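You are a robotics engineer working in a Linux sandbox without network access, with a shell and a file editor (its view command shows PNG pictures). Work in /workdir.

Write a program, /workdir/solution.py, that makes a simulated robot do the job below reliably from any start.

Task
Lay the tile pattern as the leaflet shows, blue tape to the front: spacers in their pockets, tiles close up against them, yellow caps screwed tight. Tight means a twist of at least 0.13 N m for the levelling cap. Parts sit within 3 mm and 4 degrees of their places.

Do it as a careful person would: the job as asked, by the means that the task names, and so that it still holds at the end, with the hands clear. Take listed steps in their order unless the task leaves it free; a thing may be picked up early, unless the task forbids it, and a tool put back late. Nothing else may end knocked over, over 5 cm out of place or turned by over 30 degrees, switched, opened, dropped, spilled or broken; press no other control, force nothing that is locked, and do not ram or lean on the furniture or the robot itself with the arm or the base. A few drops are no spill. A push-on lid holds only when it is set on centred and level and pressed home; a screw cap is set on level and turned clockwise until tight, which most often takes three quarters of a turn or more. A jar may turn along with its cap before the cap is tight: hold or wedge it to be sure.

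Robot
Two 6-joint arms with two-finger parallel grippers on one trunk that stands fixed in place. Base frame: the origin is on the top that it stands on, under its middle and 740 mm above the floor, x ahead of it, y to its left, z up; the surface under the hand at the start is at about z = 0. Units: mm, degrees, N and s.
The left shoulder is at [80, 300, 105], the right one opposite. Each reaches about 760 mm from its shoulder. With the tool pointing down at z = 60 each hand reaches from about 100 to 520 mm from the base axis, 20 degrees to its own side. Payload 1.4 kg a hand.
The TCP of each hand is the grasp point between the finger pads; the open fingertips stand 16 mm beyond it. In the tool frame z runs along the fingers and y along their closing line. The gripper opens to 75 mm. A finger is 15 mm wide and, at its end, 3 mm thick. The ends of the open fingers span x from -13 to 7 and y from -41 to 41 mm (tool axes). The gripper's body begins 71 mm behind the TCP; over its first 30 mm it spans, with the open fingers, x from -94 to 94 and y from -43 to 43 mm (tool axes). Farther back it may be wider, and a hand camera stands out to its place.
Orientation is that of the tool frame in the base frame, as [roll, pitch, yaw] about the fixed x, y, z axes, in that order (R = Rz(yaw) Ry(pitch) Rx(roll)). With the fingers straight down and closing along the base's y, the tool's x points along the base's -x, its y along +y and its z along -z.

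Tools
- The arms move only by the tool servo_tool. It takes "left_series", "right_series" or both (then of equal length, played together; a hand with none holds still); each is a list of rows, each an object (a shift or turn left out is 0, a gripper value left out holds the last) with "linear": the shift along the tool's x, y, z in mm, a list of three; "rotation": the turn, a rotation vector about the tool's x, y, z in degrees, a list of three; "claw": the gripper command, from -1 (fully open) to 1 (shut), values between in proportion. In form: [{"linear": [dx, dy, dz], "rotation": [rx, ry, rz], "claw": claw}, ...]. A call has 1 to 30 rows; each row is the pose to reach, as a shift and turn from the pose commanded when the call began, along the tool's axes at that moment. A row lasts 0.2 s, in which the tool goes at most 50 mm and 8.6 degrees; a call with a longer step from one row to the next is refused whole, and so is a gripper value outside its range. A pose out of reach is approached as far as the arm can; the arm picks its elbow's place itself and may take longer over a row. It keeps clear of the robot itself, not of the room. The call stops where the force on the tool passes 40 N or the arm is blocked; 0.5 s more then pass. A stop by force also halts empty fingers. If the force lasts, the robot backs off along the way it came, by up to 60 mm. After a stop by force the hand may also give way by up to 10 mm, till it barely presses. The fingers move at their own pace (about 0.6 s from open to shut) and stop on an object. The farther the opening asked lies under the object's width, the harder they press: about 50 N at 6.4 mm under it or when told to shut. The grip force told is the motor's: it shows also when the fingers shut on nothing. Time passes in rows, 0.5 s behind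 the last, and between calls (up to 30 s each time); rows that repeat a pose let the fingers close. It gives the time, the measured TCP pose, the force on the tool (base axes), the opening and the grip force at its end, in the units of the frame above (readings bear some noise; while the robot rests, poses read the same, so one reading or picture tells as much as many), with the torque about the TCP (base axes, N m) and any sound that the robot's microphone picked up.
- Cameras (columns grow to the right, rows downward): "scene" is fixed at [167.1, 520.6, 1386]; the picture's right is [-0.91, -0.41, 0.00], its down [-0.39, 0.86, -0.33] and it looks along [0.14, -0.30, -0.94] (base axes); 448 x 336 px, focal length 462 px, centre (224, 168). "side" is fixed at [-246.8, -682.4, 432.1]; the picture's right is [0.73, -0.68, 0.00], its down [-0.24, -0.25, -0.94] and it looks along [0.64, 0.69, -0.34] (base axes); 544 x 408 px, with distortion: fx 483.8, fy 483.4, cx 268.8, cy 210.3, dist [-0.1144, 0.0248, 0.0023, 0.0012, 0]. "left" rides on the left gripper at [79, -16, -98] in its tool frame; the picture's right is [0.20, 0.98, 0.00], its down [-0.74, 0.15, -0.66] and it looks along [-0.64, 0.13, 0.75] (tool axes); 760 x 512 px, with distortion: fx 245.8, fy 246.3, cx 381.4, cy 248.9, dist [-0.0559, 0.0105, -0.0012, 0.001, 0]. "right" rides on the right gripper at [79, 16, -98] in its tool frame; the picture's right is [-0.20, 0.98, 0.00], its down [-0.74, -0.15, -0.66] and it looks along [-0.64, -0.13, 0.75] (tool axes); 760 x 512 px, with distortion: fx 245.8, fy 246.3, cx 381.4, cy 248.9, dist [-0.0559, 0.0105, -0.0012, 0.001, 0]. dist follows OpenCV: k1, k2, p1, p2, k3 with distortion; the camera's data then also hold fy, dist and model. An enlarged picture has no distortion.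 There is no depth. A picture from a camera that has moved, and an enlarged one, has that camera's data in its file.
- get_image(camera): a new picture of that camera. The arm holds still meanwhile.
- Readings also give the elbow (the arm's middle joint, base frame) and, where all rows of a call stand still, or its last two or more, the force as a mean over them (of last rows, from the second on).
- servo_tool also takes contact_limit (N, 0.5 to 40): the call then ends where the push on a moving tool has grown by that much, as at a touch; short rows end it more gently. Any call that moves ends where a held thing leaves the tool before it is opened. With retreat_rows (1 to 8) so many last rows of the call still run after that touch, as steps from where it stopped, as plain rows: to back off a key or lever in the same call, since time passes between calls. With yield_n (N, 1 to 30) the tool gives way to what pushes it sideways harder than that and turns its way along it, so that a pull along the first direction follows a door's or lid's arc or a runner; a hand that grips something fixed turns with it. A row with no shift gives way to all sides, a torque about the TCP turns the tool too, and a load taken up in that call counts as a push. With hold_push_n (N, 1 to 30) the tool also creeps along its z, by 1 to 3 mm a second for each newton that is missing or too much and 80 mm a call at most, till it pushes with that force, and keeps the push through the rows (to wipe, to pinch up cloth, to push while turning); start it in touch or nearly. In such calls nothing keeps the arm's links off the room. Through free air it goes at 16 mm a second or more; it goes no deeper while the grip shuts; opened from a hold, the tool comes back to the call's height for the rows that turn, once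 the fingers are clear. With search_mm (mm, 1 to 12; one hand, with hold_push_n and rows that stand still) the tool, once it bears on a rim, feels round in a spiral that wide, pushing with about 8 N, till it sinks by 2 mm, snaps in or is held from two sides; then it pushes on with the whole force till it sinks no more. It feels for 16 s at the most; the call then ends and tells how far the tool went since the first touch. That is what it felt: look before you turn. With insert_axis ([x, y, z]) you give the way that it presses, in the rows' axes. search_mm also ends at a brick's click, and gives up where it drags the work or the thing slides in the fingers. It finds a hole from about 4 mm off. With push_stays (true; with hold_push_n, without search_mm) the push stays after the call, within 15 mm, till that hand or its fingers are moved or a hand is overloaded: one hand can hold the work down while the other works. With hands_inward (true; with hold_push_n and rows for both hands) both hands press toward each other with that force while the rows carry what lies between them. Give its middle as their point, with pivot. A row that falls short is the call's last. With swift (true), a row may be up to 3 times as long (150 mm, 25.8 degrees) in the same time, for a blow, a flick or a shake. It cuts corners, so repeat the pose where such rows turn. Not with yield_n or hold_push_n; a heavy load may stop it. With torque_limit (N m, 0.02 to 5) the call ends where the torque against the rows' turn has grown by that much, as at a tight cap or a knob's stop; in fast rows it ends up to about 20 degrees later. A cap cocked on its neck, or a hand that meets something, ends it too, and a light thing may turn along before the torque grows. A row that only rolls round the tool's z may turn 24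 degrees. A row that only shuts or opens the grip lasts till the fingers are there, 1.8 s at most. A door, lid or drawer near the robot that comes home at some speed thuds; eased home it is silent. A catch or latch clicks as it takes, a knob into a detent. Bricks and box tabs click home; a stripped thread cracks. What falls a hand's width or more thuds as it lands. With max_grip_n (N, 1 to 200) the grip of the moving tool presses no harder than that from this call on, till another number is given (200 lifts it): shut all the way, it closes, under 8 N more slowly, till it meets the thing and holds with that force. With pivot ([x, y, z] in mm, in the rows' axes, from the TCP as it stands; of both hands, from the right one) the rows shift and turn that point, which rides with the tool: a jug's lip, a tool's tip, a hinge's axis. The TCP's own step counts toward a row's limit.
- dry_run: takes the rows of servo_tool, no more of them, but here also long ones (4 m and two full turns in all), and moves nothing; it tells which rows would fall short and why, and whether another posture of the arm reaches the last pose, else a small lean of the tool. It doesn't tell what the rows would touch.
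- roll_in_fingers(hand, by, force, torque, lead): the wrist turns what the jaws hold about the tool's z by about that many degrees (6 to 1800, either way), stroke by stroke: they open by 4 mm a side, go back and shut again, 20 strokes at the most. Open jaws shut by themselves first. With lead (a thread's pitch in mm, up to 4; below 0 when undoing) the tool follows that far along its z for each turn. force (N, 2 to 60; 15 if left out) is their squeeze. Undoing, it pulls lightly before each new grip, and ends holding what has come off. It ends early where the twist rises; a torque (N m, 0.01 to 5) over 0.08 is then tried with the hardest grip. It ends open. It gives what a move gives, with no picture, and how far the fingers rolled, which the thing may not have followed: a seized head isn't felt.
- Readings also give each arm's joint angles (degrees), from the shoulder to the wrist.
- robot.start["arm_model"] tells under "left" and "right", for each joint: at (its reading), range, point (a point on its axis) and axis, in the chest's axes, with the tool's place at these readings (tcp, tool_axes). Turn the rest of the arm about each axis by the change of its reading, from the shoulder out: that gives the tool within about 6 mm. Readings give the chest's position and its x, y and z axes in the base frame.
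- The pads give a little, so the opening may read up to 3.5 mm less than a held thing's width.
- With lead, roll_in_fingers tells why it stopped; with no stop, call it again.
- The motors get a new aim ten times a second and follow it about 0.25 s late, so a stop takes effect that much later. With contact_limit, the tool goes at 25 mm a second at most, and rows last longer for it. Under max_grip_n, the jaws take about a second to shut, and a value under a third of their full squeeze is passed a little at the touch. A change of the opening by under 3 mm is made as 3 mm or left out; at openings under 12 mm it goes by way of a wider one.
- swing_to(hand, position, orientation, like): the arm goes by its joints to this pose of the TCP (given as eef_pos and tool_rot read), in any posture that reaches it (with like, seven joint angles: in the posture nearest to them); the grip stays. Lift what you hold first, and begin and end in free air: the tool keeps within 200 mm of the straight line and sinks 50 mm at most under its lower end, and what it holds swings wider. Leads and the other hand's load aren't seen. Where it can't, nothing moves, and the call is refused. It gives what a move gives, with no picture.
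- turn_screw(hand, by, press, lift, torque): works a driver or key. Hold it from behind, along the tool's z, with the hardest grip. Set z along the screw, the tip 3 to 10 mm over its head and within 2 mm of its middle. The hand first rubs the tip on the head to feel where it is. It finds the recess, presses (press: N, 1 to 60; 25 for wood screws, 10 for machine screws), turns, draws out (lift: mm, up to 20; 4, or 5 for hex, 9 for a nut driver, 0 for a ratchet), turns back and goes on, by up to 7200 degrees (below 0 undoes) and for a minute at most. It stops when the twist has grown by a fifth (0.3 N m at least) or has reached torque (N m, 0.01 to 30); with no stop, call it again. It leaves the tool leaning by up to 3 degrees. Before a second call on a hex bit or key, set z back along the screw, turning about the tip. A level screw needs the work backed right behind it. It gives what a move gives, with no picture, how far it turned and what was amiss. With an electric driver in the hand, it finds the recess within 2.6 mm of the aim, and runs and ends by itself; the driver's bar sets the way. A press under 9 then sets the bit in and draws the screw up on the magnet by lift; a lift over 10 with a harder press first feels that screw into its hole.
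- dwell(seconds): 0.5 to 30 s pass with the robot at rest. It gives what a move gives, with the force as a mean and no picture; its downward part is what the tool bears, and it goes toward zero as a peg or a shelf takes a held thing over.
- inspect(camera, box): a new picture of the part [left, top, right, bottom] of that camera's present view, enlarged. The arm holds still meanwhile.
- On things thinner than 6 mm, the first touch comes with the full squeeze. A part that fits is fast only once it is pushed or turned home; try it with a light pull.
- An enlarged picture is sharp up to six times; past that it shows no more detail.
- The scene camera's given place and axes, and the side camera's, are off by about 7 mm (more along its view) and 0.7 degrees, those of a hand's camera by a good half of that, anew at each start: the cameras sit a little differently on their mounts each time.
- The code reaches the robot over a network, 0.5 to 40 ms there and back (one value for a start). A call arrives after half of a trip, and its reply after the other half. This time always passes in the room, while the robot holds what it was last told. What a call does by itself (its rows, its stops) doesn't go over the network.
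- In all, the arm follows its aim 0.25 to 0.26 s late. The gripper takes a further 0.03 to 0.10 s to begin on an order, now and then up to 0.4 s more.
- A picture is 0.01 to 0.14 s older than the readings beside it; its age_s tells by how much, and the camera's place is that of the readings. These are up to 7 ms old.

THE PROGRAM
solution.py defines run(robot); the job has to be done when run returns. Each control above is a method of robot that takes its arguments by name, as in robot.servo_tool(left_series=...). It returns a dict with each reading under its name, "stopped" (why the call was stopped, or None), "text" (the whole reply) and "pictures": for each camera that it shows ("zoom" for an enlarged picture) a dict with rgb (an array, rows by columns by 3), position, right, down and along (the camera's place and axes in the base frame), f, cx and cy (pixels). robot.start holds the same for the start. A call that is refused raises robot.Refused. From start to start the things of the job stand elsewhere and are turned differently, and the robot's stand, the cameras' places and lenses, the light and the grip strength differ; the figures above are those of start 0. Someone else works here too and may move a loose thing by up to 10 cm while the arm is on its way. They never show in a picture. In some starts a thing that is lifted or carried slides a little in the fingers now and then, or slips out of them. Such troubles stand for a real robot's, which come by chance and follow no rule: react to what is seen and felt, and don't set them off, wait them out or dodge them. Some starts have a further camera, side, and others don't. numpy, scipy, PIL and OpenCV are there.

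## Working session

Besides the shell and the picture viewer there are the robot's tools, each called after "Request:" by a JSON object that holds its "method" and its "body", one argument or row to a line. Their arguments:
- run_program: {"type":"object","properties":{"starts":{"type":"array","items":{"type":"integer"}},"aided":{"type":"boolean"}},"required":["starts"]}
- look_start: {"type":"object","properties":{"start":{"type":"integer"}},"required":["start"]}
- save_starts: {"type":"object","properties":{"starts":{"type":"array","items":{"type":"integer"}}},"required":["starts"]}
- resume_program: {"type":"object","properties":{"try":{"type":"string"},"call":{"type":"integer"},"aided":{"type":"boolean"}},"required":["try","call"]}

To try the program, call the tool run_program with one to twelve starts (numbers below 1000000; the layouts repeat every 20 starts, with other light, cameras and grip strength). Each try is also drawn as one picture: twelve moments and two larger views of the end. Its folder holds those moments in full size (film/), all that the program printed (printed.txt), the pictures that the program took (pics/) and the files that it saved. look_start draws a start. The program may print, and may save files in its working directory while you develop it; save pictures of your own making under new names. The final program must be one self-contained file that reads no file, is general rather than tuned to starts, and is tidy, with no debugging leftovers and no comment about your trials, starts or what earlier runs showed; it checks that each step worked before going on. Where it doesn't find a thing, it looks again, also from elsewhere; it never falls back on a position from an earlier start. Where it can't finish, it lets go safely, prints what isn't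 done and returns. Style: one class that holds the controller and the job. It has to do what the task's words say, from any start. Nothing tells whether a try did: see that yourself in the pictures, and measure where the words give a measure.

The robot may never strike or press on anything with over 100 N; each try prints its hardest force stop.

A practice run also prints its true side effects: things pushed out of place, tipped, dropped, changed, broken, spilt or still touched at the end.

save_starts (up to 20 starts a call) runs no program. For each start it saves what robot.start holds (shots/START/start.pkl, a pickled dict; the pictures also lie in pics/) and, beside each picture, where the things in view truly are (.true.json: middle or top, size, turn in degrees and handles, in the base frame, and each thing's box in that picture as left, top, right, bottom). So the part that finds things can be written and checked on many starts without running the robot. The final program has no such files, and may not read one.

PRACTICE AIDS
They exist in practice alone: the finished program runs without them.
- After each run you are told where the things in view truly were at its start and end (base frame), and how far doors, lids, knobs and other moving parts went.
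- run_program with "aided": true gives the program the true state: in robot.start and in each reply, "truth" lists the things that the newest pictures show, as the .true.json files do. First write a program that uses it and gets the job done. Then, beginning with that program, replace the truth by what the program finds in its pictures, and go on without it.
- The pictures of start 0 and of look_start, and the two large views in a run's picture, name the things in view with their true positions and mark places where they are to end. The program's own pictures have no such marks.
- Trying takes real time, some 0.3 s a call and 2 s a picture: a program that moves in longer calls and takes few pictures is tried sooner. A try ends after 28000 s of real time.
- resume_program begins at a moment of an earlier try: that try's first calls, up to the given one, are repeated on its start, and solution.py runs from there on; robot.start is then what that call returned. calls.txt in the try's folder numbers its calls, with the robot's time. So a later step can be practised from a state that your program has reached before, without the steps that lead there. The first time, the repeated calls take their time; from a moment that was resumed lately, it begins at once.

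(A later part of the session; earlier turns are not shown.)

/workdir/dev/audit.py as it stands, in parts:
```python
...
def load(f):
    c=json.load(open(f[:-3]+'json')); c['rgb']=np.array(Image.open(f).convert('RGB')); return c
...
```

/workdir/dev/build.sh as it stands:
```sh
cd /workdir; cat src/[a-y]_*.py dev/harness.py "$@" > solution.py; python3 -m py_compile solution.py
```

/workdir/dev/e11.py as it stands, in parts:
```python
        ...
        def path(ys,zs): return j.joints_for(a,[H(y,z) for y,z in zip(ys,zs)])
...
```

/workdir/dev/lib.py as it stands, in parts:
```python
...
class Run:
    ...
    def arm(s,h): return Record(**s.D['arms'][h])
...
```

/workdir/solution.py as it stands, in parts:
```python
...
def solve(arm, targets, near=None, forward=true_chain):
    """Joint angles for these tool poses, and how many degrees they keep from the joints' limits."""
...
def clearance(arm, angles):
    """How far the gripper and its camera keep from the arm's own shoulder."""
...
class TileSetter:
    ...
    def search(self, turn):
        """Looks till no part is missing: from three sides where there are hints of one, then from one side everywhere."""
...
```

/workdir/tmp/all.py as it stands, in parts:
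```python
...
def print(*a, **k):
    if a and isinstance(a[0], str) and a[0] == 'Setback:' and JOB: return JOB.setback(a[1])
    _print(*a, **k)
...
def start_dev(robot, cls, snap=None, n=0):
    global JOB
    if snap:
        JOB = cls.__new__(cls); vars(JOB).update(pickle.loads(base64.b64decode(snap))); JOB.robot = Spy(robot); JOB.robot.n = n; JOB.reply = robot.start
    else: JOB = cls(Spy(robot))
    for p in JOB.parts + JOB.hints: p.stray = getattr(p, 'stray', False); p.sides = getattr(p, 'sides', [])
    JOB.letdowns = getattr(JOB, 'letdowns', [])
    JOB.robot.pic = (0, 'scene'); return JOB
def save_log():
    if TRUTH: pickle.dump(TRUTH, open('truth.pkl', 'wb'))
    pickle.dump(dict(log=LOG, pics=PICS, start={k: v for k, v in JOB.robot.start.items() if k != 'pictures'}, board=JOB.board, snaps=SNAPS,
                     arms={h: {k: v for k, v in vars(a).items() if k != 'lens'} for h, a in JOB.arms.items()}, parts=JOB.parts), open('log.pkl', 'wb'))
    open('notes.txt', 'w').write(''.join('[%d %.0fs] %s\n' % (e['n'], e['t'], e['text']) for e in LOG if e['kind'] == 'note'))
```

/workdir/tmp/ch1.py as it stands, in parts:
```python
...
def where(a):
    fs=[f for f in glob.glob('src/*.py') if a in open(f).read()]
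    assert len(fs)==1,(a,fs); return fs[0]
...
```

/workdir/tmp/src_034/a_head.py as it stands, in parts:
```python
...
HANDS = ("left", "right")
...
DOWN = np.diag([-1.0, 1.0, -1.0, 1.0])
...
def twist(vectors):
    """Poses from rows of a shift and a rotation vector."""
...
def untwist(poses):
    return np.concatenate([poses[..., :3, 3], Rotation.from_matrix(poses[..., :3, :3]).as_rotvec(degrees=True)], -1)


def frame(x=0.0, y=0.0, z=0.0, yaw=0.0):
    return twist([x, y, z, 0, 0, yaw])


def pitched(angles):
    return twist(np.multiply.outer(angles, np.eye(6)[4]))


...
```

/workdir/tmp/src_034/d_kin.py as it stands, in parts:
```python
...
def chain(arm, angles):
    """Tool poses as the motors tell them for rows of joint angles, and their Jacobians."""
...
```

```bash
cd /workdir; grep -ln "dry_run" dev/*.py; for d in runs/*; do if grep -q "dry" $d/calls.txt 2>/dev/null; then echo $d $(grep -c dry $d/calls.txt) $(ls $d); fi; done | head
```

```text
dev/e6.py
runs/009_start5 1 calls.txt film.png out.pkl printed.txt solution.py
runs/011_start5 32 calls.txt film.png log.pkl printed.txt solution.py
```

```bash
cd /workdir
cat dev/e6.py; head -c 2500 runs/011_start5/printed.txt; echo; head -c 1500 runs/009_start5/printed.txt; sed -n 1,60p runs/009_start5/solution.py | tail -40
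```

```text
def run(robot):
    j=start_dev(robot,Dev); a=j.arms['right']
    try:
        def rows(poses): return [{"linear": s[:3].tolist(), "rotation": s[3:].tolist()} for s in untwist(inv(a.command) @ np.array(poses))]
        k=0
        for z in (45,110):
          for ln in (0,15):
            for hd in (0,30,60,90,110,-30,-60,-90):
                P=[frame(a.foot[0]+r,a.foot[1],z,hd)@pitched(-ln)@DOWN for r in [260]+list(range(210,70,-5))]
                r=robot.dry_run(right_series=rows(P))
                if k==0: print(r['text'][:1500]); print({a:b for a,b in r.items() if 'short' in a})
                k+=1
                LOG.append(dict(kind='dry',z=z,ln=ln,hd=hd,P=P,r={a:b for a,b in r.items() if a!='pictures'}))
    finally: save_log()
right hand would fall short: row 14, 15, 16, 17, 18, 19, 20, 21, 22, 23, 24, 25, 26, 27, 28, 29 (row 14: the arm would meet the robot's body; short by 5.0 mm and 0.0 degrees; no clear posture reaches the last pose from here; it does with the tool turned by [-30.0, 0.0, 0.0] degrees about the base axes)
{'right hand would fall short': "row 14, 15, 16, 17, 18, 19, 20, 21, 22, 23, 24, 25, 26, 27, 28, 29 (row 14: the arm would meet the robot's body; short by 5.0 mm and 0.0 degrees; no clear posture reaches the last pose from here; it does with the tool turned by [-30.0, 0.0, 0.0] degrees about the base axes)"}

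{'stopped': None, 'text': "right hand would fall short: row 2, 4, 5, 6, 7 (row 2: the arm would meet the robot's body; short by 22.0 mm and 0.0 degrees; no clear posture reaches the last pose from here)", 'right hand would fall short': "row 2, 4, 5, 6, 7 (row 2: the arm would meet the robot's body; short by 22.0 mm and 0.0 degrees; no clear posture reaches the last pose from here)"}
DOWN = np.diag([-1.0, 1.0, -1.0, 1.0])

# The kit.
PATTERN = {"middle": ("green", "cream", "red"), "back": ("green", "red", "cream"), "front": ("red", "green", "cream")}
ROW_AT = {"middle": 0, "back": 54, "front": -54}
COLUMN_AT = (-104, 0, 104)
POCKETS = [(u, v) for u in (-52, 52) for v in (-27, 27)]
POCKET_DEPTH = 4
BOARD_THICKNESS = 12
RACK_HEIGHT = 6
HEIGHT = {"spacer": 40, "tile": 9, "cap": 24}

# The arms.
JOINTS = [0, 1, 3, 4, 5, 6]
FRICTION = np.array([0.25, 0.4, 0.45, 0.25, 0.3, 0.3])
BACKLASH = np.array([0.12, 0.05, 0.05, 0.05, 0.05, 0.05])
MID_POSTURE = np.array([0, 25, 80, 75, 90, 0])
MODEL_SPREAD = np.r_[[3] * 6, [1] * 6, [1.5] * 3, 3, 3, 3, 0.5, 0.5, 0.1, 1, 1, 1, 0.4, 0.4, 0.4]
FULL_OPENING = 75
FINGERTIP = 16
# The postures from which an arm looks at the board: turn, lean, roll, height, distance before the middle.
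POSTURES = [(0, 8, 0, 125, 0), (50, 5, 8, 125, 0), (20, 3, 0, 70, 50), (100, 15, -6, 90, 30), (55, 22, -8, 70, 20),
            (5, 25, 8, 110, 0), (-45, 5, -8, 80, 30), (-95, 10, 5, 100, 20)]


# Poses

def twist(vectors):
    """Poses from rows of a shift and a rotation vector."""
    vectors = np.asarray(vectors, float)
    flat = vectors.reshape(-1, 6)
    poses = np.tile(np.eye(4), (len(flat), 1, 1))
    poses[:, :3, :3] = Rotation.from_rotvec(flat[:, 3:], degrees=True).as_matrix()
    poses[:, :3, 3] = flat[:, :3]
    return poses.reshape(vectors.shape[:-1] + (4, 4))


def untwist(poses):
    return np.concatenate([poses[..., :3, 3], Rotation.from_matrix(poses[..., :3, :3]).as_rotvec(degrees=True)], -1)
```

```bash
cd /workdir; cat > dev/e17.py <<'E'
def run(robot):
    import re
    j=start_dev(robot,Dev); out=[]
    h='right' if robot.start['right_eef_pos'][2]>robot.start['left_eef_pos'][2] else 'left'
    try:
      for h,b in (('right',0),('left',-50)):
        a=j.arms[h]
        def rows(poses): return [{"linear": s[:3].tolist(), "rotation": s[3:].tolist()} for s in untwist(inv(a.command) @ np.array(poses))]
        for z in ((35,75,125) if b==0 else (35,)):
          for ln in (0,18):
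           for ro in (-9,0,9):
            for hd in (-115,-95,-75,-55,-30,0,30,55,75,95,115):
                rs=[260]+list(range(196,80,-4))
                P=[frame(*a.foot[:2],z,b)@frame(x=r,yaw=hd)@twist([0,0,0,ro,0,0])@pitched(-ln)@DOWN for r in rs]
                r=robot.dry_run(**{h+'_series':rows(P)})
                out.append(dict(h=h,b=b,z=z,ln=ln,ro=ro,hd=hd,P=np.array(P),rs=rs,text=r['text']))
    finally:
        pickle.dump(out,open('dry.pkl','wb')); save_log()
E
sh dev/build.sh dev/e17.py
```

```text
(no output)
```

Request:
{"method": "run_program", "body": {
  "starts": [19]
}}

```text
start 19: the program ran to its end; ended at 10 s after 264 calls; force stops 0; side effects: none; picture: runs/036_start19/film.png
truly, at the start (base frame, mm): backer board middle [320.0, 40.0, 23.0], turned -90.0 degrees; glazed tile middle [320.0, 425.0, 23.0], turned -90.0 degrees; glazed tile middle [215.0, 295.0, 23.0], turned -90.0 degrees; glazed tile middle [320.0, -215.0, 23.0], turned -90.0 degrees; glazed tile middle [425.0, 295.0, 23.0], turned -90.0 degrees; glazed tile middle [425.0, -215.0, 23.0], turned -90.0 degrees; glazed tile middle [215.0, 425.0, 23.0], turned -90.0 degrees; glazed tile middle [215.0, -215.0, 23.0], turned -90.0 degrees; glazed tile middle [320.0, 295.0, 23.0], turned -90.0 degrees; glazed tile middle [425.0, 425.0, 23.0], turned -90.0 degrees; levelling spacer middle [200.0, -310.0, 32.0], turned -90.0 degrees; levelling spacer middle [280.0, -310.0, 32.0], turned -90.0 degrees; levelling spacer middle [360.0, -310.0, 32.0], turned -90.0 degrees; levelling spacer middle [440.0, -310.0, 32.0], turned -90.0 degrees; levelling cap middle [200.0, -372.0, 24.0], turned -90.0 degrees; levelling cap middle [261.0, -377.0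, 24.0], turned 5.0 degrees
truly, at the end (base frame, mm): backer board middle [320.0, 40.0, 23.0], turned -90.0 degrees; glazed tile middle [320.0, 425.0, 23.0], turned -90.0 degrees; glazed tile middle [215.0, 295.0, 23.0], turned -90.0 degrees; glazed tile middle [320.0, -215.0, 23.0], turned -90.0 degrees; glazed tile middle [425.0, 295.0, 23.0], turned -90.0 degrees; glazed tile middle [425.0, -215.0, 23.0], turned -90.0 degrees; glazed tile middle [215.0, 425.0, 23.0], turned -90.0 degrees; glazed tile middle [215.0, -215.0, 23.0], turned -90.0 degrees; glazed tile middle [320.0, 295.0, 23.0], turned -90.0 degrees; glazed tile middle [425.0, 425.0, 23.0], turned -90.0 degrees; levelling spacer middle [200.0, -310.0, 32.0], turned -90.0 degrees; levelling spacer middle [280.0, -310.0, 32.0], turned -90.0 degrees; levelling spacer middle [360.0, -310.0, 32.0], turned -90.0 degrees; levelling spacer middle [440.0, -310.0, 32.0], turned -90.0 degrees; levelling cap middle [200.0, -372.0, 24.0], turned -90.0 degrees; levelling cap middle [261.0, -377.0, 24.0], turned 5.0 degrees
```

```bash
cd /workdir; cp tmp/solution_034.py solution.py; cat > tmp/dry.py <<'E'
import sys,re; sys.path.insert(0,'/workdir/dev')
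from lib import *
np.set_printoptions(precision=0,suppress=True,linewidth=220)
D=pickle.load(open('runs/036_start19/dry.pkl','rb')); r=Run('036_start19'); tab={}
for e in D:
    a=r.arm(e['h']); m=re.search(r'\(row (\d+): ([^;]*); short by ([\d.]+) mm',e['text'])
    if not m: e['lim']=None; tab.setdefault((e['h'],e['z'],e['ln'],e['ro']),[]).append('   none  '); continue
    i=int(m[1])-1; lim=e['rs'][i]+float(m[3]); q,room=solve(a,e['P'][i:i+1],None,chain)
    e['lim']=lim; e['why']=m[2]
    q,room=solve(a,(frame(*(e['P'][0,:2,3]-a.foot[:2])/260*(lim-260))@e['P'][0])[None],None,chain); e['q']=q[0]
    tab.setdefault((e['h'],e['z'],e['ln'],e['ro']),[]).append('%3.0f%s(%3.0f)'%(lim,'b' if 'body' in m[2] else 'i' if 'itself' in m[2] else '?',clearance(a,q)[0]))
print(set(e.get('why') for e in D))
print(' '*24,'       '.join('%3d'%h for h in (-115,-95,-75,-55,-30,0,30,55,75,95,115)))
for k,v in tab.items(): print('%-22s'%(k,),' '.join(v))
pickle.dump(D,open('tmp/dry.pkl','wb'))
E
python3 tmp/dry.py
```

```text
{None, "the arm would meet the robot's body", 'joint 6 at its end (1 is at the shoulder)', 'joint 4 at its end (1 is at the shoulder)', 'joint 4, 6 at its end (1 is at the shoulder)'}
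                         -115       -95       -75       -55       -30         0        30        55        75        95       115
('right', 35, 0, -9)   135b( -7) 123b(-19) 121b(-18) 109b(-19)    none   149b( -8) 165b( -4) 120b(-19) 137b(  5) 141b( -1) 158b( 16)
('right', 35, 0, 0)    147b(  5) 133b( -9) 130b( -6) 115b( -7)    none   158b( -2) 153b( -3) 116b( -7) 130b( -6) 132b(-10) 147b(  5)
('right', 35, 0, 9)    156b( 14) 144b(  2) 139b(  7) 121b(  4) 111b(-23) 161b(  0) 133b( -8) 111b(-17) 121b(-18) 122b(-20) 135b( -7)
('right', 35, 18, -9)  127b(-15) 121b(-21) 126b(-16) 124b(-15) 104b(-19) 198b(  3) 189b( -6) 136b( -7) 142b(  0) 145b(  3) 263?(121)
('right', 35, 18, 0)   207?( 65) 133b( -9) 137b( -5) 133b( -2) 119b(-18) 202b(  4) 175b(-10) 133b( -2) 136b( -6) 133b( -9) 161?( 19)
('right', 35, 18, 9)   255?(113) 145b(  3) 146b(  4) 139b(  9) 139b(-18) 202b(  3) 156b(-17) 126b(-13) 128b(-14) 121b(-21) 129b(-13)
('right', 75, 0, -9)   127b(-15) 116b(-26) 115b(-24) 105b(-23)    none   123b( -7) 142b( -2) 117b(  1) 134b(  2) 135b( -7) 151b(  9)
('right', 75, 0, 0)    138b( -4) 123b(-19) 123b(-12) 111b(-11)    none   131b( -4) 125b( -5) 112b(-10) 122b(-13) 122b(-20) 138b( -4)
('right', 75, 0, 9)    151b(  9) 137b( -5) 134b(  2) 117b(  1)  89b(-12) 135b( -2) 108b( -7) 106b(-22) 113b(-25) 115b(-27) 127b(-15)
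('right', 75, 18, -9)  119b(-23) 115b(-27) 119b(-23) 112b(-28)  90b(-35) 176b( -2) 171b( -6) 135b(  5) 142b(  0) 134b( -8) 262?(120)
('right', 75, 18, 0)   207?( 65) 123b(-19) 130b(-12) 123b(-12)  97b(-19) 179b( -0) 156b( -9) 124b(-11) 130b(-12) 123b(-19) 161?( 19)
('right', 75, 18, 9)   255?(113) 135b( -7) 141b( -1) 132b(  2) 104b(-16) 181b(  1) 135b(-13) 114b(-26) 119b(-23) 115b(-27) 119b(-23)
('right', 125, 0, -9)  149?(  7) 133?( -9) 113?(-25) 102b(-25)    none      none    89b(-28) 102b(-12) 106b(-21) 109b(-33) 114b(-28)
('right', 125, 0, 0)   118?(-24) 110b(-32) 110b(-24) 104b(-18)    none      none      none   103b(-18) 108b(-26) 109b(-33) 118?(-24)
('right', 125, 0, 9)   116b(-26) 111b(-31) 109b(-19) 103b(-11)  89b(-10)    none      none   102b(-25) 110?(-28) 133?( -9) 149?(  7)
('right', 125, 18, -9) 271?(129) 181?( 39) 125?(-17)  97?(-44)    none      none    97b(-20) 103b(-26) 111b(-31) 113?(-29) 262?(120)
('right', 125, 18, 0)  207?( 65) 130?(-12) 108b(-34)  97b(-39)    none   105b(-30)    none    99b(-37) 109b(-33) 129?(-13) 177?( 35)
('right', 125, 18, 9)  255?(113) 113?(-29) 111b(-31) 103b(-26)    none   115b(-33)    none    96?(-45) 124?(-18) 177?( 35) 271?(129)
('left', 35, 0, -9)    139b( -3) 143b(  1) 135b( -5) 132b(  4) 135b( -6) 162b(  0) 112b(-22) 121b(  4) 139b(  7) 144b(  2) 156b( 14)
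('left', 35, 0, 0)     149b(  7) 150b(  8) 140b(  4) 138b( 13) 153b( -3) 160b( -1)  87b(-22) 116b( -7) 130b( -6) 133b( -9) 147b(  5)
('left', 35, 0, 9)     163b( 21) 161b( 19) 148b( 15) 146b(  2) 166b( -3) 150b( -8)    none   109b(-19) 122b(-17) 126b(-16) 135b( -7)
('left', 35, 18, -9)   128b(-14) 134b( -8) 133b( -9) 133b( -6) 156b(-17) 200b( -1) 140b(-18) 139b(  9) 145b(  3) 149b(  7) 266?(124)
('left', 35, 18, 0)    165?( 23) 141b( -1) 137b( -5) 140b(  5) 175b(-11) 199b( -1) 120b(-18) 132b( -3) 138b( -4) 139b( -3) 160?( 18)
('left', 35, 18, 9)    266?(124) 149b(  7) 145b(  3) 149b(  2) 189b( -7) 196b( -1) 104b(-19) 124b(-15) 127b(-15) 131b(-11) 133b( -9)
```

```bash
cd /workdir; python3 - <<'E'
import pickle
D=pickle.load(open('tmp/dry.pkl','rb'))
for e in D:
    if e['z']==35 and e['ln']==0 and e['ro']==0 and e['h']=='right' and e['hd'] in(-55,-30,0,30,75): print(e['hd'],e['text'][:330])
import sys; sys.path.insert(0,'/workdir/dev')
from lib import *
r=Run('036_start19'); a=r.arm('right'); print(a.foot,a.points,a.camera[:3,3])
E
```

```text
-55 right hand would fall short: row 24, 25, 26, 27, 28, 29, 30 (row 24: the arm would meet the robot's body; short by 7.0 mm and 0.0 degrees; no clear posture reaches the last pose from here; it does with the tool turned by [5.0, 30.0, 0.0] degrees about the base axes)
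-30 every row is in reach
0 right hand would fall short: row 13, 14, 15, 16, 17, 18, 19, 20, 21, 22, 23, 24, 25, 26, 27, 28, 29, 30 (row 13: the arm would meet the robot's body; short by 6.0 mm and 0.0 degrees; no clear posture reaches the last pose from here; it does with the tool turned by [-21.0, 21.0, 0.0] degrees about the base axes)
30 right hand would fall short: row 14, 15, 16, 17, 18, 19, 20, 21, 22, 23, 24, 25, 26, 27, 28, 29, 30 (row 14: the arm would meet the robot's body; short by 5.0 mm and 0.0 degrees; no clear posture reaches the last pose from here; it does with the tool turned by [26.0, 15.0, 0.0] degrees about the base axes)
75 right hand would fall short: row 20, 21, 22, 23, 24, 25, 26, 27, 28, 29, 30 (row 20: the arm would meet the robot's body; short by 6.0 mm and 0.0 degrees; no clear posture reaches the last pose from here)
[  60.1 -299.9   64. ] [[  60.1 -299.9   64. ]
 [  80.1 -299.8  104.9]
 [ 198.1 -299.1  341.1]
 [ 449.6 -297.6  359. ]
 [ 486.9 -297.4  283.9]
 [ 446.3 -297.4  249.8]] [ 78.1   17.04 -97.64]
```

```bash
cd /workdir; cat > tmp/dry2.py <<'E'
import sys,re; sys.path.insert(0,'/workdir/dev')
from lib import *
np.set_printoptions(precision=1,suppress=True,linewidth=220)
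D=[e for e in pickle.load(open('tmp/dry.pkl','rb')) if e['lim'] and 'body' in e['why']]; r=Run('036_start19')
T=[]
for e in D:
    a=r.arm(e['h']); P=frame(*-a.foot[:2])@chain(a,e['q'][None])[0][0]
    if e['h']=='left': M=np.diag([1,-1,1,1.]); P=M@P@M
    T.append(P)
T=np.array(T); R=np.array([e['h']=='right' for e in D])
def model(p,T):
    top,cx=p[:2]; S=p[2:].reshape(-1,4); c=T[:,None,:3,3]+np.einsum('nab,sb->nsa',T[:,:3,:3],S[:,:3])
    d=np.sqrt((c[...,0]-cx)**2+c[...,1]**2+np.maximum(c[...,2]-top,0)**2)-S[:,3]
    return d
rng=np.random.default_rng(0)
for n,init in ((2,[[79,16,-98,80],[-20,0,-70,125]]),(3,[[79,16,-98,80],[-44,0,-90,130],[0,0,-40,110]]),(4,[[79,16,-98,80],[-44,0,-90,130],[0,0,-40,110],[-60,0,-140,130]])):
    best=None
    for k in range(12):
        p0=np.r_[80,0,np.ravel(init)]+rng.normal(size=2+4*n)*10*(k>0)
        f=least_squares(lambda p:np.r_[model(p,T[R]).min(1),(p-p0)*.01],p0,loss='soft_l1',f_scale=2)
        if best is None or f.cost<best.cost: best=f
    d=model(best.x,T); print(n,best.x[:2],best.x[2:].reshape(-1,4).round().tolist(),'rms %.1f'%d.min(1)[R].std(),np.percentile(d.min(1)[R],[0,5,50,95,100]),'left',np.percentile(d.min(1)[~R],[0,5,50,95,100]),np.bincount(d.argmin(1)[R]))
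    if n==3:
        print([(e['z'],e['ln'],e['ro'],e['hd'],round(x)) for e,x in zip(D,d.min(1)) if abs(x)>5 and e['h']=='right'])
        print([(e['ln'],e['ro'],e['hd'],round(x)) for e,x in zip(D,d.min(1)) if abs(x)>5 and e['h']=='left'])
E
python3 tmp/dry2.py
```

```text
2 [ 90.2 -35.1] [[108.0, 20.0, -99.0, 99.0], [-26.0, 0.0, -59.0, 170.0]] rms 6.0 [-25.8  -8.3   0.1   6.7  15.5] left [-31.9 -29.   -5.    6.4   9.9] [ 27 122]
3 [ 89. -31.] [[106.0, 20.0, -96.0, 97.0], [-28.0, 0.0, -66.0, 167.0], [-14.0, -0.0, 1.0, 146.0]] rms 5.2 [-23.3  -9.   -0.1   5.9   7.8] left [-30.2 -27.6  -4.6   7.2   9.8] [27 94 28]
[(35, 0, -9, 0, -7), (35, 0, -9, 55, -6), (35, 0, -9, 95, -5), (35, 0, 9, -30, -8), (35, 18, -9, -30, -20), (35, 18, -9, 0, 6), (35, 18, 0, -30, -11), (35, 18, 0, 0, 8), (35, 18, 9, 0, 7), (35, 18, 9, 30, -8), (35, 18, 9, 75, 5), (75, 0, -9, 30, 6), (75, 0, -9, 75, 6), (75, 0, 0, 30, 8), (75, 0, 0, 95, -5), (75, 0, 9, -75, 6), (75, 0, 9, -30, -17), (75, 0, 9, 0, 6), (75, 0, 9, 30, 5), (75, 18, -9, -75, 5), (75, 18, -9, -30, -23), (75, 18, -9, 0, -6), (75, 18, -9, 75, 6), (75, 18, 0, -75, 6), (75, 18, 0, -30, -22), (75, 18, 0, 30, -5), (75, 18, 0, 75, 5), (75, 18, 9, -75, 6), (75, 18, 9, -30, -20), (75, 18, 9, 30, -9), (125, 0, -9, 30, -9), (125, 0, -9, 115, -5), (125, 0, 9, -30, -9)]
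[(0, -9, -115, -10), (0, -9, -75, 5), (0, -9, -55, 10), (0, -9, -30, 8), (0, -9, 0, -7), (0, -9, 30, -28), (0, -9, 55, -9), (0, -9, 95, -7), (0, -9, 115, -5), (0, 0, -115, -9), (0, 0, -55, 7), (0, 0, -30, 5), (0, 0, 0, -12), (0, 0, 30, -30), (0, 0, 55, -8), (0, 0, 95, -7), (0, 9, -55, 7), (0, 9, 0, -22), (0, 9, 55, -8), (18, -9, -115, -10), (18, -9, 0, -6), (18, -9, 30, -24), (18, -9, 55, -9), (18, -9, 75, -7), (18, -9, 95, -6), (18, 0, -75, -7), (18, 0, -30, 5), (18, 0, 0, -8), (18, 0, 30, -28), (18, 0, 55, -8), (18, 9, -95, -8), (18, 9, -75, -10), (18, 9, -30, 7), (18, 9, 0, -11), (18, 9, 30, -30), (18, 9, 55, -8)]
4 [ 88.7 -31. ] [[106.0, 20.0, -96.0, 97.0], [-27.0, 0.0, -66.0, 167.0], [-14.0, -0.0, 1.0, 146.0], [-65.0, 15.0, -127.0, 154.0]] rms 5.2 [-23.4  -9.   -0.1   5.9   7.8] left [-30.2 -27.6  -4.5   7.2   9.8] [27 93 28  1]
```

```bash
cd /workdir; cat > tmp/dry3.py <<'E'
import sys,re; sys.path.insert(0,'/workdir/dev')
from lib import *
from scipy.optimize import minimize
np.set_printoptions(precision=2,suppress=True,linewidth=220)
D=[e for e in pickle.load(open('tmp/dry.pkl','rb')) if e['lim'] and 'body' in e['why']]; r=Run('036_start19')
T=np.array([frame(*-r.arm(e['h']).foot[:2])@chain(r.arm(e['h']),e['q'][None])[0][0] for e in D]); Q=np.array([e['q'] for e in D])
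C=np.array([(t@r.arm(e['h']).camera)[:3,3] for t,e in zip(T,D)]); R=np.array([e['h']=='right' for e in D]); Z=np.array([e['z'] for e in D])
cam=norm(C[:,:2],axis=1)-np.clip(163-.6*C[:,2],40,95)
def grip(p):
    P=T@np.array([p[0],0,p[1],1]); return norm(P[:,:2],axis=1)-np.minimum(p[2],p[3]+p[4]*np.abs(Q[:,5]))+p[5]*(P[:,2]-100)
def loss(p):
    d=np.minimum(cam,grip(p)); w=np.where(R,1,.15)*np.where(Z>100,.3,1); return (w*np.where(d>0,6*d,-d)).sum()
best=min((minimize(loss,np.array([x,-65,140,100,.5,.2])*(1+.1*np.random.randn(6)),method='Nelder-Mead',options=dict(maxiter=4000)) for x in(0,-10,-20,-40,0,-10,-20,-40)),key=lambda f:f.fun)
for p in (best.x,[0,0,142,92,.75,0]):
    d=np.minimum(cam,grip(p)); print(np.array(p),loss(p),np.percentile(d[R],[0,5,25,50,75,95,100]),np.percentile(d[~R],[0,5,50,95,100]))
d=np.minimum(cam,grip(best.x)); tab={}
for e,x,c in zip(D,d,cam): tab.setdefault((e['h'],e['z'],e['ln'],e['ro']),[]).append('%4d:%3.0f%s'%(e['hd'],x,'c' if c==x else ' '))
for k,v in tab.items():
    if k[1]<100: print('%-22s'%(k,),*v)
E
python3 tmp/dry3.py
```

```text
[-24.92 -65.73 139.03 122.22   0.32   0.17] 1002.0482439005552 [-33.5  -25.01  -8.51  -4.49  -0.92   1.05   4.02] [-22.3  -18.08  -0.78  13.32  17.77]
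[  0.     0.   142.    92.     0.75   0.  ] 2341.0496461899656 [-38.99 -32.6  -21.45 -12.1   -3.66   4.93  16.  ] [-22.3  -18.72  -3.    14.    21.  ]
('right', 35, 0, -9)   -115: -3   -95: -5   -75: -0   -55: -5     0: -8c   30: -4c   55:-19c   75: -3    95: -8   115:  0 
('right', 35, 0, 0)    -115: -1   -95: -6   -75: -0   -55: -4     0: -2c   30: -3c   55: -5c   75: -0    95: -7   115: -1 
('right', 35, 0, 9)    -115: -2   -95: -5   -75: -1   -55: -3   -30:-23c    0:  0c   30: -8c   55: -3    75: -0    95: -6   115: -3 
('right', 35, 18, -9)  -115: -3   -95: -7   -75: -1   -55: -3   -30:-22     0:  3c   30: -6c   55: -8    75: -6    95: -4 
('right', 35, 18, 0)    -95: -5   -75: -0   -55: -3   -30:-18c    0:  4c   30:-10c   55: -3    75: -1    95: -5 
('right', 35, 18, 9)    -95: -4   -75: -2   -55: -5   -30:-18c    0:  3c   30:-17c   55: -1    75:  1    95: -7   115: -1 
('right', 75, 0, -9)   -115: -4   -95: -5   -75:  1   -55: -2     0: -7c   30: -2c   55:  0    75:  1    95: -7   115:  0 
('right', 75, 0, 0)    -115: -3   -95: -9   -75: -0   -55: -1     0: -4c   30: -5c   55: -0    75: -1    95:-10   115: -3 
('right', 75, 0, 9)    -115:  0   -95: -5   -75:  1   -55:  0   -30:-12c    0: -2c   30: -4c   55: -1    75: -1    95: -6   115: -4 
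('right', 75, 18, -9)  -115: -4   -95: -6   -75: -1   -55: -8   -30:-30     0: -2c   30: -6c   55: -2    75:  1    95: -9 
('right', 75, 18, 0)    -95: -9   -75: -0   -55: -6   -30:-25     0: -0c   30: -9c   55: -5    75: -0    95: -9 
('right', 75, 18, 9)    -95: -8   -75: -0   -55: -5   -30:-19     0:  1c   30:-13c   55: -6    75: -1    95: -6   115: -4 
('left', 35, 0, -9)    -115:  1   -95: 14   -75: 14   -55: 18   -30: -6c    0:  0c   30:-22c   55: -3    75: -1    95: -5   115: -2 
('left', 35, 0, 0)     -115:  1   -95: 11   -75: 10   -55: 13c  -30: -3c    0: -1c   30:-22c   55: -3    75: -0    95: -6   115: -1 
('left', 35, 0, 9)     -115:  5   -95: 11   -75:  8   -55:  2c  -30: -3c    0: -8c   55: -5    75:  1    95: -3   115: -3 
('left', 35, 18, -9)   -115: -2   -95:  6   -75:  6   -55:  6   -30:-17c    0: -1c   30:-18c   55: -5    75: -3    95: -0 
('left', 35, 18, 0)     -95:  3   -75: -0   -55:  4   -30:-11c    0: -1c   30:-18c   55: -4    75:  1    95:  1 
('left', 35, 18, 9)     -95: -0   -75: -3   -55:  2c  -30: -7c    0: -1c   30:-22    55: -3    75:  0    95:  3   115:  3 
```

```bash
cd /workdir; python3 - <<'E'
import json,glob,numpy as np,pickle,os
for s in range(20):
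    T=json.load(open(glob.glob(f'/workdir/shots/{s}/pics/*scene.true.json')[0])); T=T if isinstance(T,list) else T.get('things')
    f=lambda k:sorted([(int(t['centre'][1]),int(t['centre'][0]),int(t['yaw'])) for t in T if k in t['name']])
    L=f('tile'); print(s,f('board'),'tiles',sorted(L[:3],key=lambda x:x[1])[:1],sorted(L[-3:],key=lambda x:x[1])[-1:],len(L),'sp',sorted(f('spacer'),key=lambda x:x[1])[::3],'caps',f('cap'))
import sys; sys.path.insert(0,'/workdir/dev')
from lib import *
M={}
for f in sorted(glob.glob('runs/0[123]*/log.pkl')):
    n=int(f[5:8]); s=int(f.split('start')[1].split('/')[0])%20
    if n<19: continue
    try: A=pickle.load(open(f,'rb'))['arms']
    except Exception: continue
    if all(len(a.get('sightings',[]))>=6 and len(a['model'])==27 for a in A.values()): M[s]={h:dict(model=a['model'],camera=a['camera']) for h,a in A.items()}
print(sorted(M)); pickle.dump(M,open('tmp/models.pkl','wb'))
np.set_printoptions(precision=1)
for s in sorted(M): print(s,*[M[s][h]['model'][:6] for h in HANDS], *[M[s][h]['model'][1:4].sum().round(1) for h in HANDS])
E
```

```text
0 [(40, 370, -90)] tiles [(-215, 265, -90)] [(425, 475, -90)] 9 sp [(-310, 250, -90), (-310, 490, -90)] caps [(-390, 328, -78), (-372, 250, -90)]
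1 [(-53, 344, 85)] tiles [(-315, 265, -90)] [(325, 475, -90)] 9 sp [(-401, 236, -32), (-410, 490, -90)] caps [(-472, 250, -90), (-472, 330, -90)]
2 [(40, 370, -90)] tiles [(-215, 265, -90)] [(425, 475, -90)] 9 sp [(-310, 250, -90), (-310, 490, -90)] caps [(-372, 250, -90), (-372, 330, -90)]
3 [(119, 357, -89)] tiles [(-137, 254, -89)] [(505, 457, -89)] 9 sp [(-232, 240, -89), (-235, 493, -23)] caps [(-306, 229, 138), (-293, 321, -89)]
4 [(90, 320, -90)] tiles [(-165, 215, -90)] [(475, 425, -90)] 9 sp [(-261, 216, 22), (-260, 456, 170)] caps [(-322, 200, -90), (-322, 280, -90)]
5 [(40, 370, -90)] tiles [(-215, 265, -90)] [(425, 475, -90)] 9 sp [(-310, 250, -90), (-310, 490, -90)] caps [(-391, 235, -148), (-372, 330, -90)]
6 [(40, 370, -90)] tiles [(-215, 265, -90)] [(425, 475, -90)] 9 sp [(-310, 250, -90), (-310, 490, -90)] caps [(-372, 250, -90), (-372, 330, -90)]
7 [(40, 370, -90)] tiles [(-215, 265, -90)] [(425, 475, -90)] 9 sp [(-310, 250, -90), (-315, 509, 74)] caps [(-372, 250, -90), (-371, 313, -135)]
8 [(90, 320, -90)] tiles [(-165, 215, -90)] [(475, 425, -90)] 9 sp [(-260, 200, -90), (-260, 440, -90)] caps [(-322, 200, -90), (-313, 261, 31)]
9 [(-60, 320, -90)] tiles [(-315, 215, -90)] [(325, 425, -90)] 9 sp [(-410, 200, -90), (-410, 440, -90)] caps [(-472, 200, -90), (-468, 261, 85)]
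10 [(-10, 370, -90)] tiles [(-265, 265, -90)] [(375, 475, -90)] 9 sp [(-369, 233, 121), (-360, 490, -90)] caps [(-440, 321, 45), (-422, 250, -90)]
11 [(46, 296, -6)] tiles [(-165, 215, -90)] [(475, 425, -90)] 9 sp [(-260, 200, -90), (-260, 440, -90)] caps [(-322, 200, -90), (-322, 280, -90)]
12 [(108, 298, -3)] tiles [(-165, 215, -90)] [(475, 425, -90)] 9 sp [(-275, 198, -84), (-260, 440, -90)] caps [(-322, 200, -90), (-322, 280, -90)]
13 [(-45, 289, 10)] tiles [(-265, 215, -90)] [(375, 425, -90)] 9 sp [(-360, 200, -90), (-363, 454, 8)] caps [(-429, 184, 152), (-422, 280, -90)]
14 [(40, 370, -90)] tiles [(-215, 265, -90)] [(425, 475, -90)] 9 sp [(-310, 250, -90), (-310, 490, -90)] caps [(-390, 264, 67), (-372, 330, -90)]
15 [(90, 370, -90)] tiles [(-165, 265, -90)] [(475, 475, -90)] 9 sp [(-251, 266, -44), (-260, 490, -90)] caps [(-322, 250, -90), (-322, 330, -90)]
16 [(33, 340, 96)] tiles [(-215, 265, -90)] [(425, 475, -90)] 9 sp [(-310, 250, -90), (-319, 510, -96)] caps [(-372, 250, -90), (-372, 330, -90)]
17 [(-60, 320, -90)] tiles [(-315, 215, -90)] [(325, 425, -90)] 9 sp [(-410, 200, -90), (-410, 440, -90)] caps [(-479, 193, -72), (-472, 280, -90)]
18 [(40, 370, -90)] tiles [(-215, 265, -90)] [(425, 475, -90)] 9 sp [(-298, 236, 106), (-310, 490, -90)] caps [(-381, 245, 171), (-372, 330, -90)]
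19 [(40, 320, -90)] tiles [(-215, 215, -90)] [(425, 425, -90)] 9 sp [(-310, 200, -90), (-310, 440, -90)] caps [(-377, 261, 5), (-372, 200, -90)]
[0, 1, 2, 3, 4, 5, 6, 7, 8, 9, 10, 11, 12, 13, 14, 15, 16, 17, 18, 19]
0 [-0.8 -0.5  0.1  1.4  2.1 -3. ] [ 1.1  0.3  0.  -1.2 -0.5 -0.9] 0.9 -0.9
1 [-0.5 -0.2 -0.3  1.1 -1.5 -0.4] [ 0.2 -0.3  0.5  0.7  1.9  1.9] 0.6 0.9
2 [ 0.  -0.8 -0.1 -3.6  0.9  0. ] [-0.5 -0.1 -0.3 -4.1 -0.9  4.5] -4.5 -4.5
3 [-1.  -0.4 -0.1 -0.3 -1.2  1.4] [ 0.2 -0.4 -0.4 -1.6 -0.1 -2.6] -0.8 -2.4
4 [ 0.3 -0.3  0.1  2.9  0.9  0. ] [-0.9 -0.4  0.8  2.7 -1.2 -1.3] 2.7 3.1
5 [-1.1 -0.7  0.1  0.5 -0.6 -1.1] [-0.   0.1 -0.8 -0.2  0.2 -7. ] -0.1 -0.8
6 [ 0.7 -0.8  0.3  1.9  2.5 -4.6] [ 0.3 -0.1 -0.4  2.2  1.   2.6] 1.4 1.8
7 [-0.1 -1.2  0.5 -0.1  0.   0.4] [-0.8 -0.6  0.7  0.2 -1.7  4.7] -0.9 0.4
8 [-0.5 -0.9  0.1 -0.8  0.3  5.1] [ 1.2 -0.6 -0.3 -1.6  3.7 -2.3] -1.6 -2.4
9 [-0.1 -0.2 -0.7  3.4  1.3 -1.2] [ 0.3  0.5 -0.2  1.7 -0.6 -4.5] 2.5 2.0
10 [-0.6  0.2 -0.5  3.7  3.1 -2.5] [ 1.  -0.2  0.   0.4  0.6  1.7] 3.4 0.3
11 [ 0.6 -1.   0.2 -0.7 -0.6  2.5] [-1.  -0.1  0.5  2.4  1.1 -2. ] -1.5 2.8
12 [-1.3 -0.3 -0.8  0.9 -1.   2.9] [ 0.2 -0.6  0.4 -1.6  0.8 -5.1] -0.1 -1.8
13 [-1.5 -0.2 -0.3  2.7  3.3  0.8] [ 1.8 -0.4 -0.7 -0.7  2.2 -2. ] 2.2 -1.7
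14 [ 0.7 -0.5 -0.4  1.8  3.7  1.7] [-0.5 -0.1  0.6  0.9  1.3  1.8] 0.8 1.4
15 [-1.7 -1.1  0.3  0.6  1.9 -0.4] [ 0.8 -0.5 -0.9 -2.8  1.7  0.4] -0.3 -4.2
16 [-0.8 -0.6 -0.2  3.2  1.9  0.9] [ 1.4 -0.2 -0.6  0.1  0.7 -1. ] 2.4 -0.6
17 [ 2.6 -0.  -1.1 -5.4 -0.  -1.1] [-3.4 -0.2  0.9  0.3 -1.4  2.9] -6.5 1.0
18 [-3.9 -1.1  1.   1.5 -2.6  1.8] [ 2.2 -0.2 -0.9 -4.6  0.7  2.2] 1.4 -5.7
19 [-0.5 -0.3 -0.  -0.7  0.6 -2.9] [ 0.4 -0.7  0.6 -1.9  1.3  2.9] -1.0 -2.0
```

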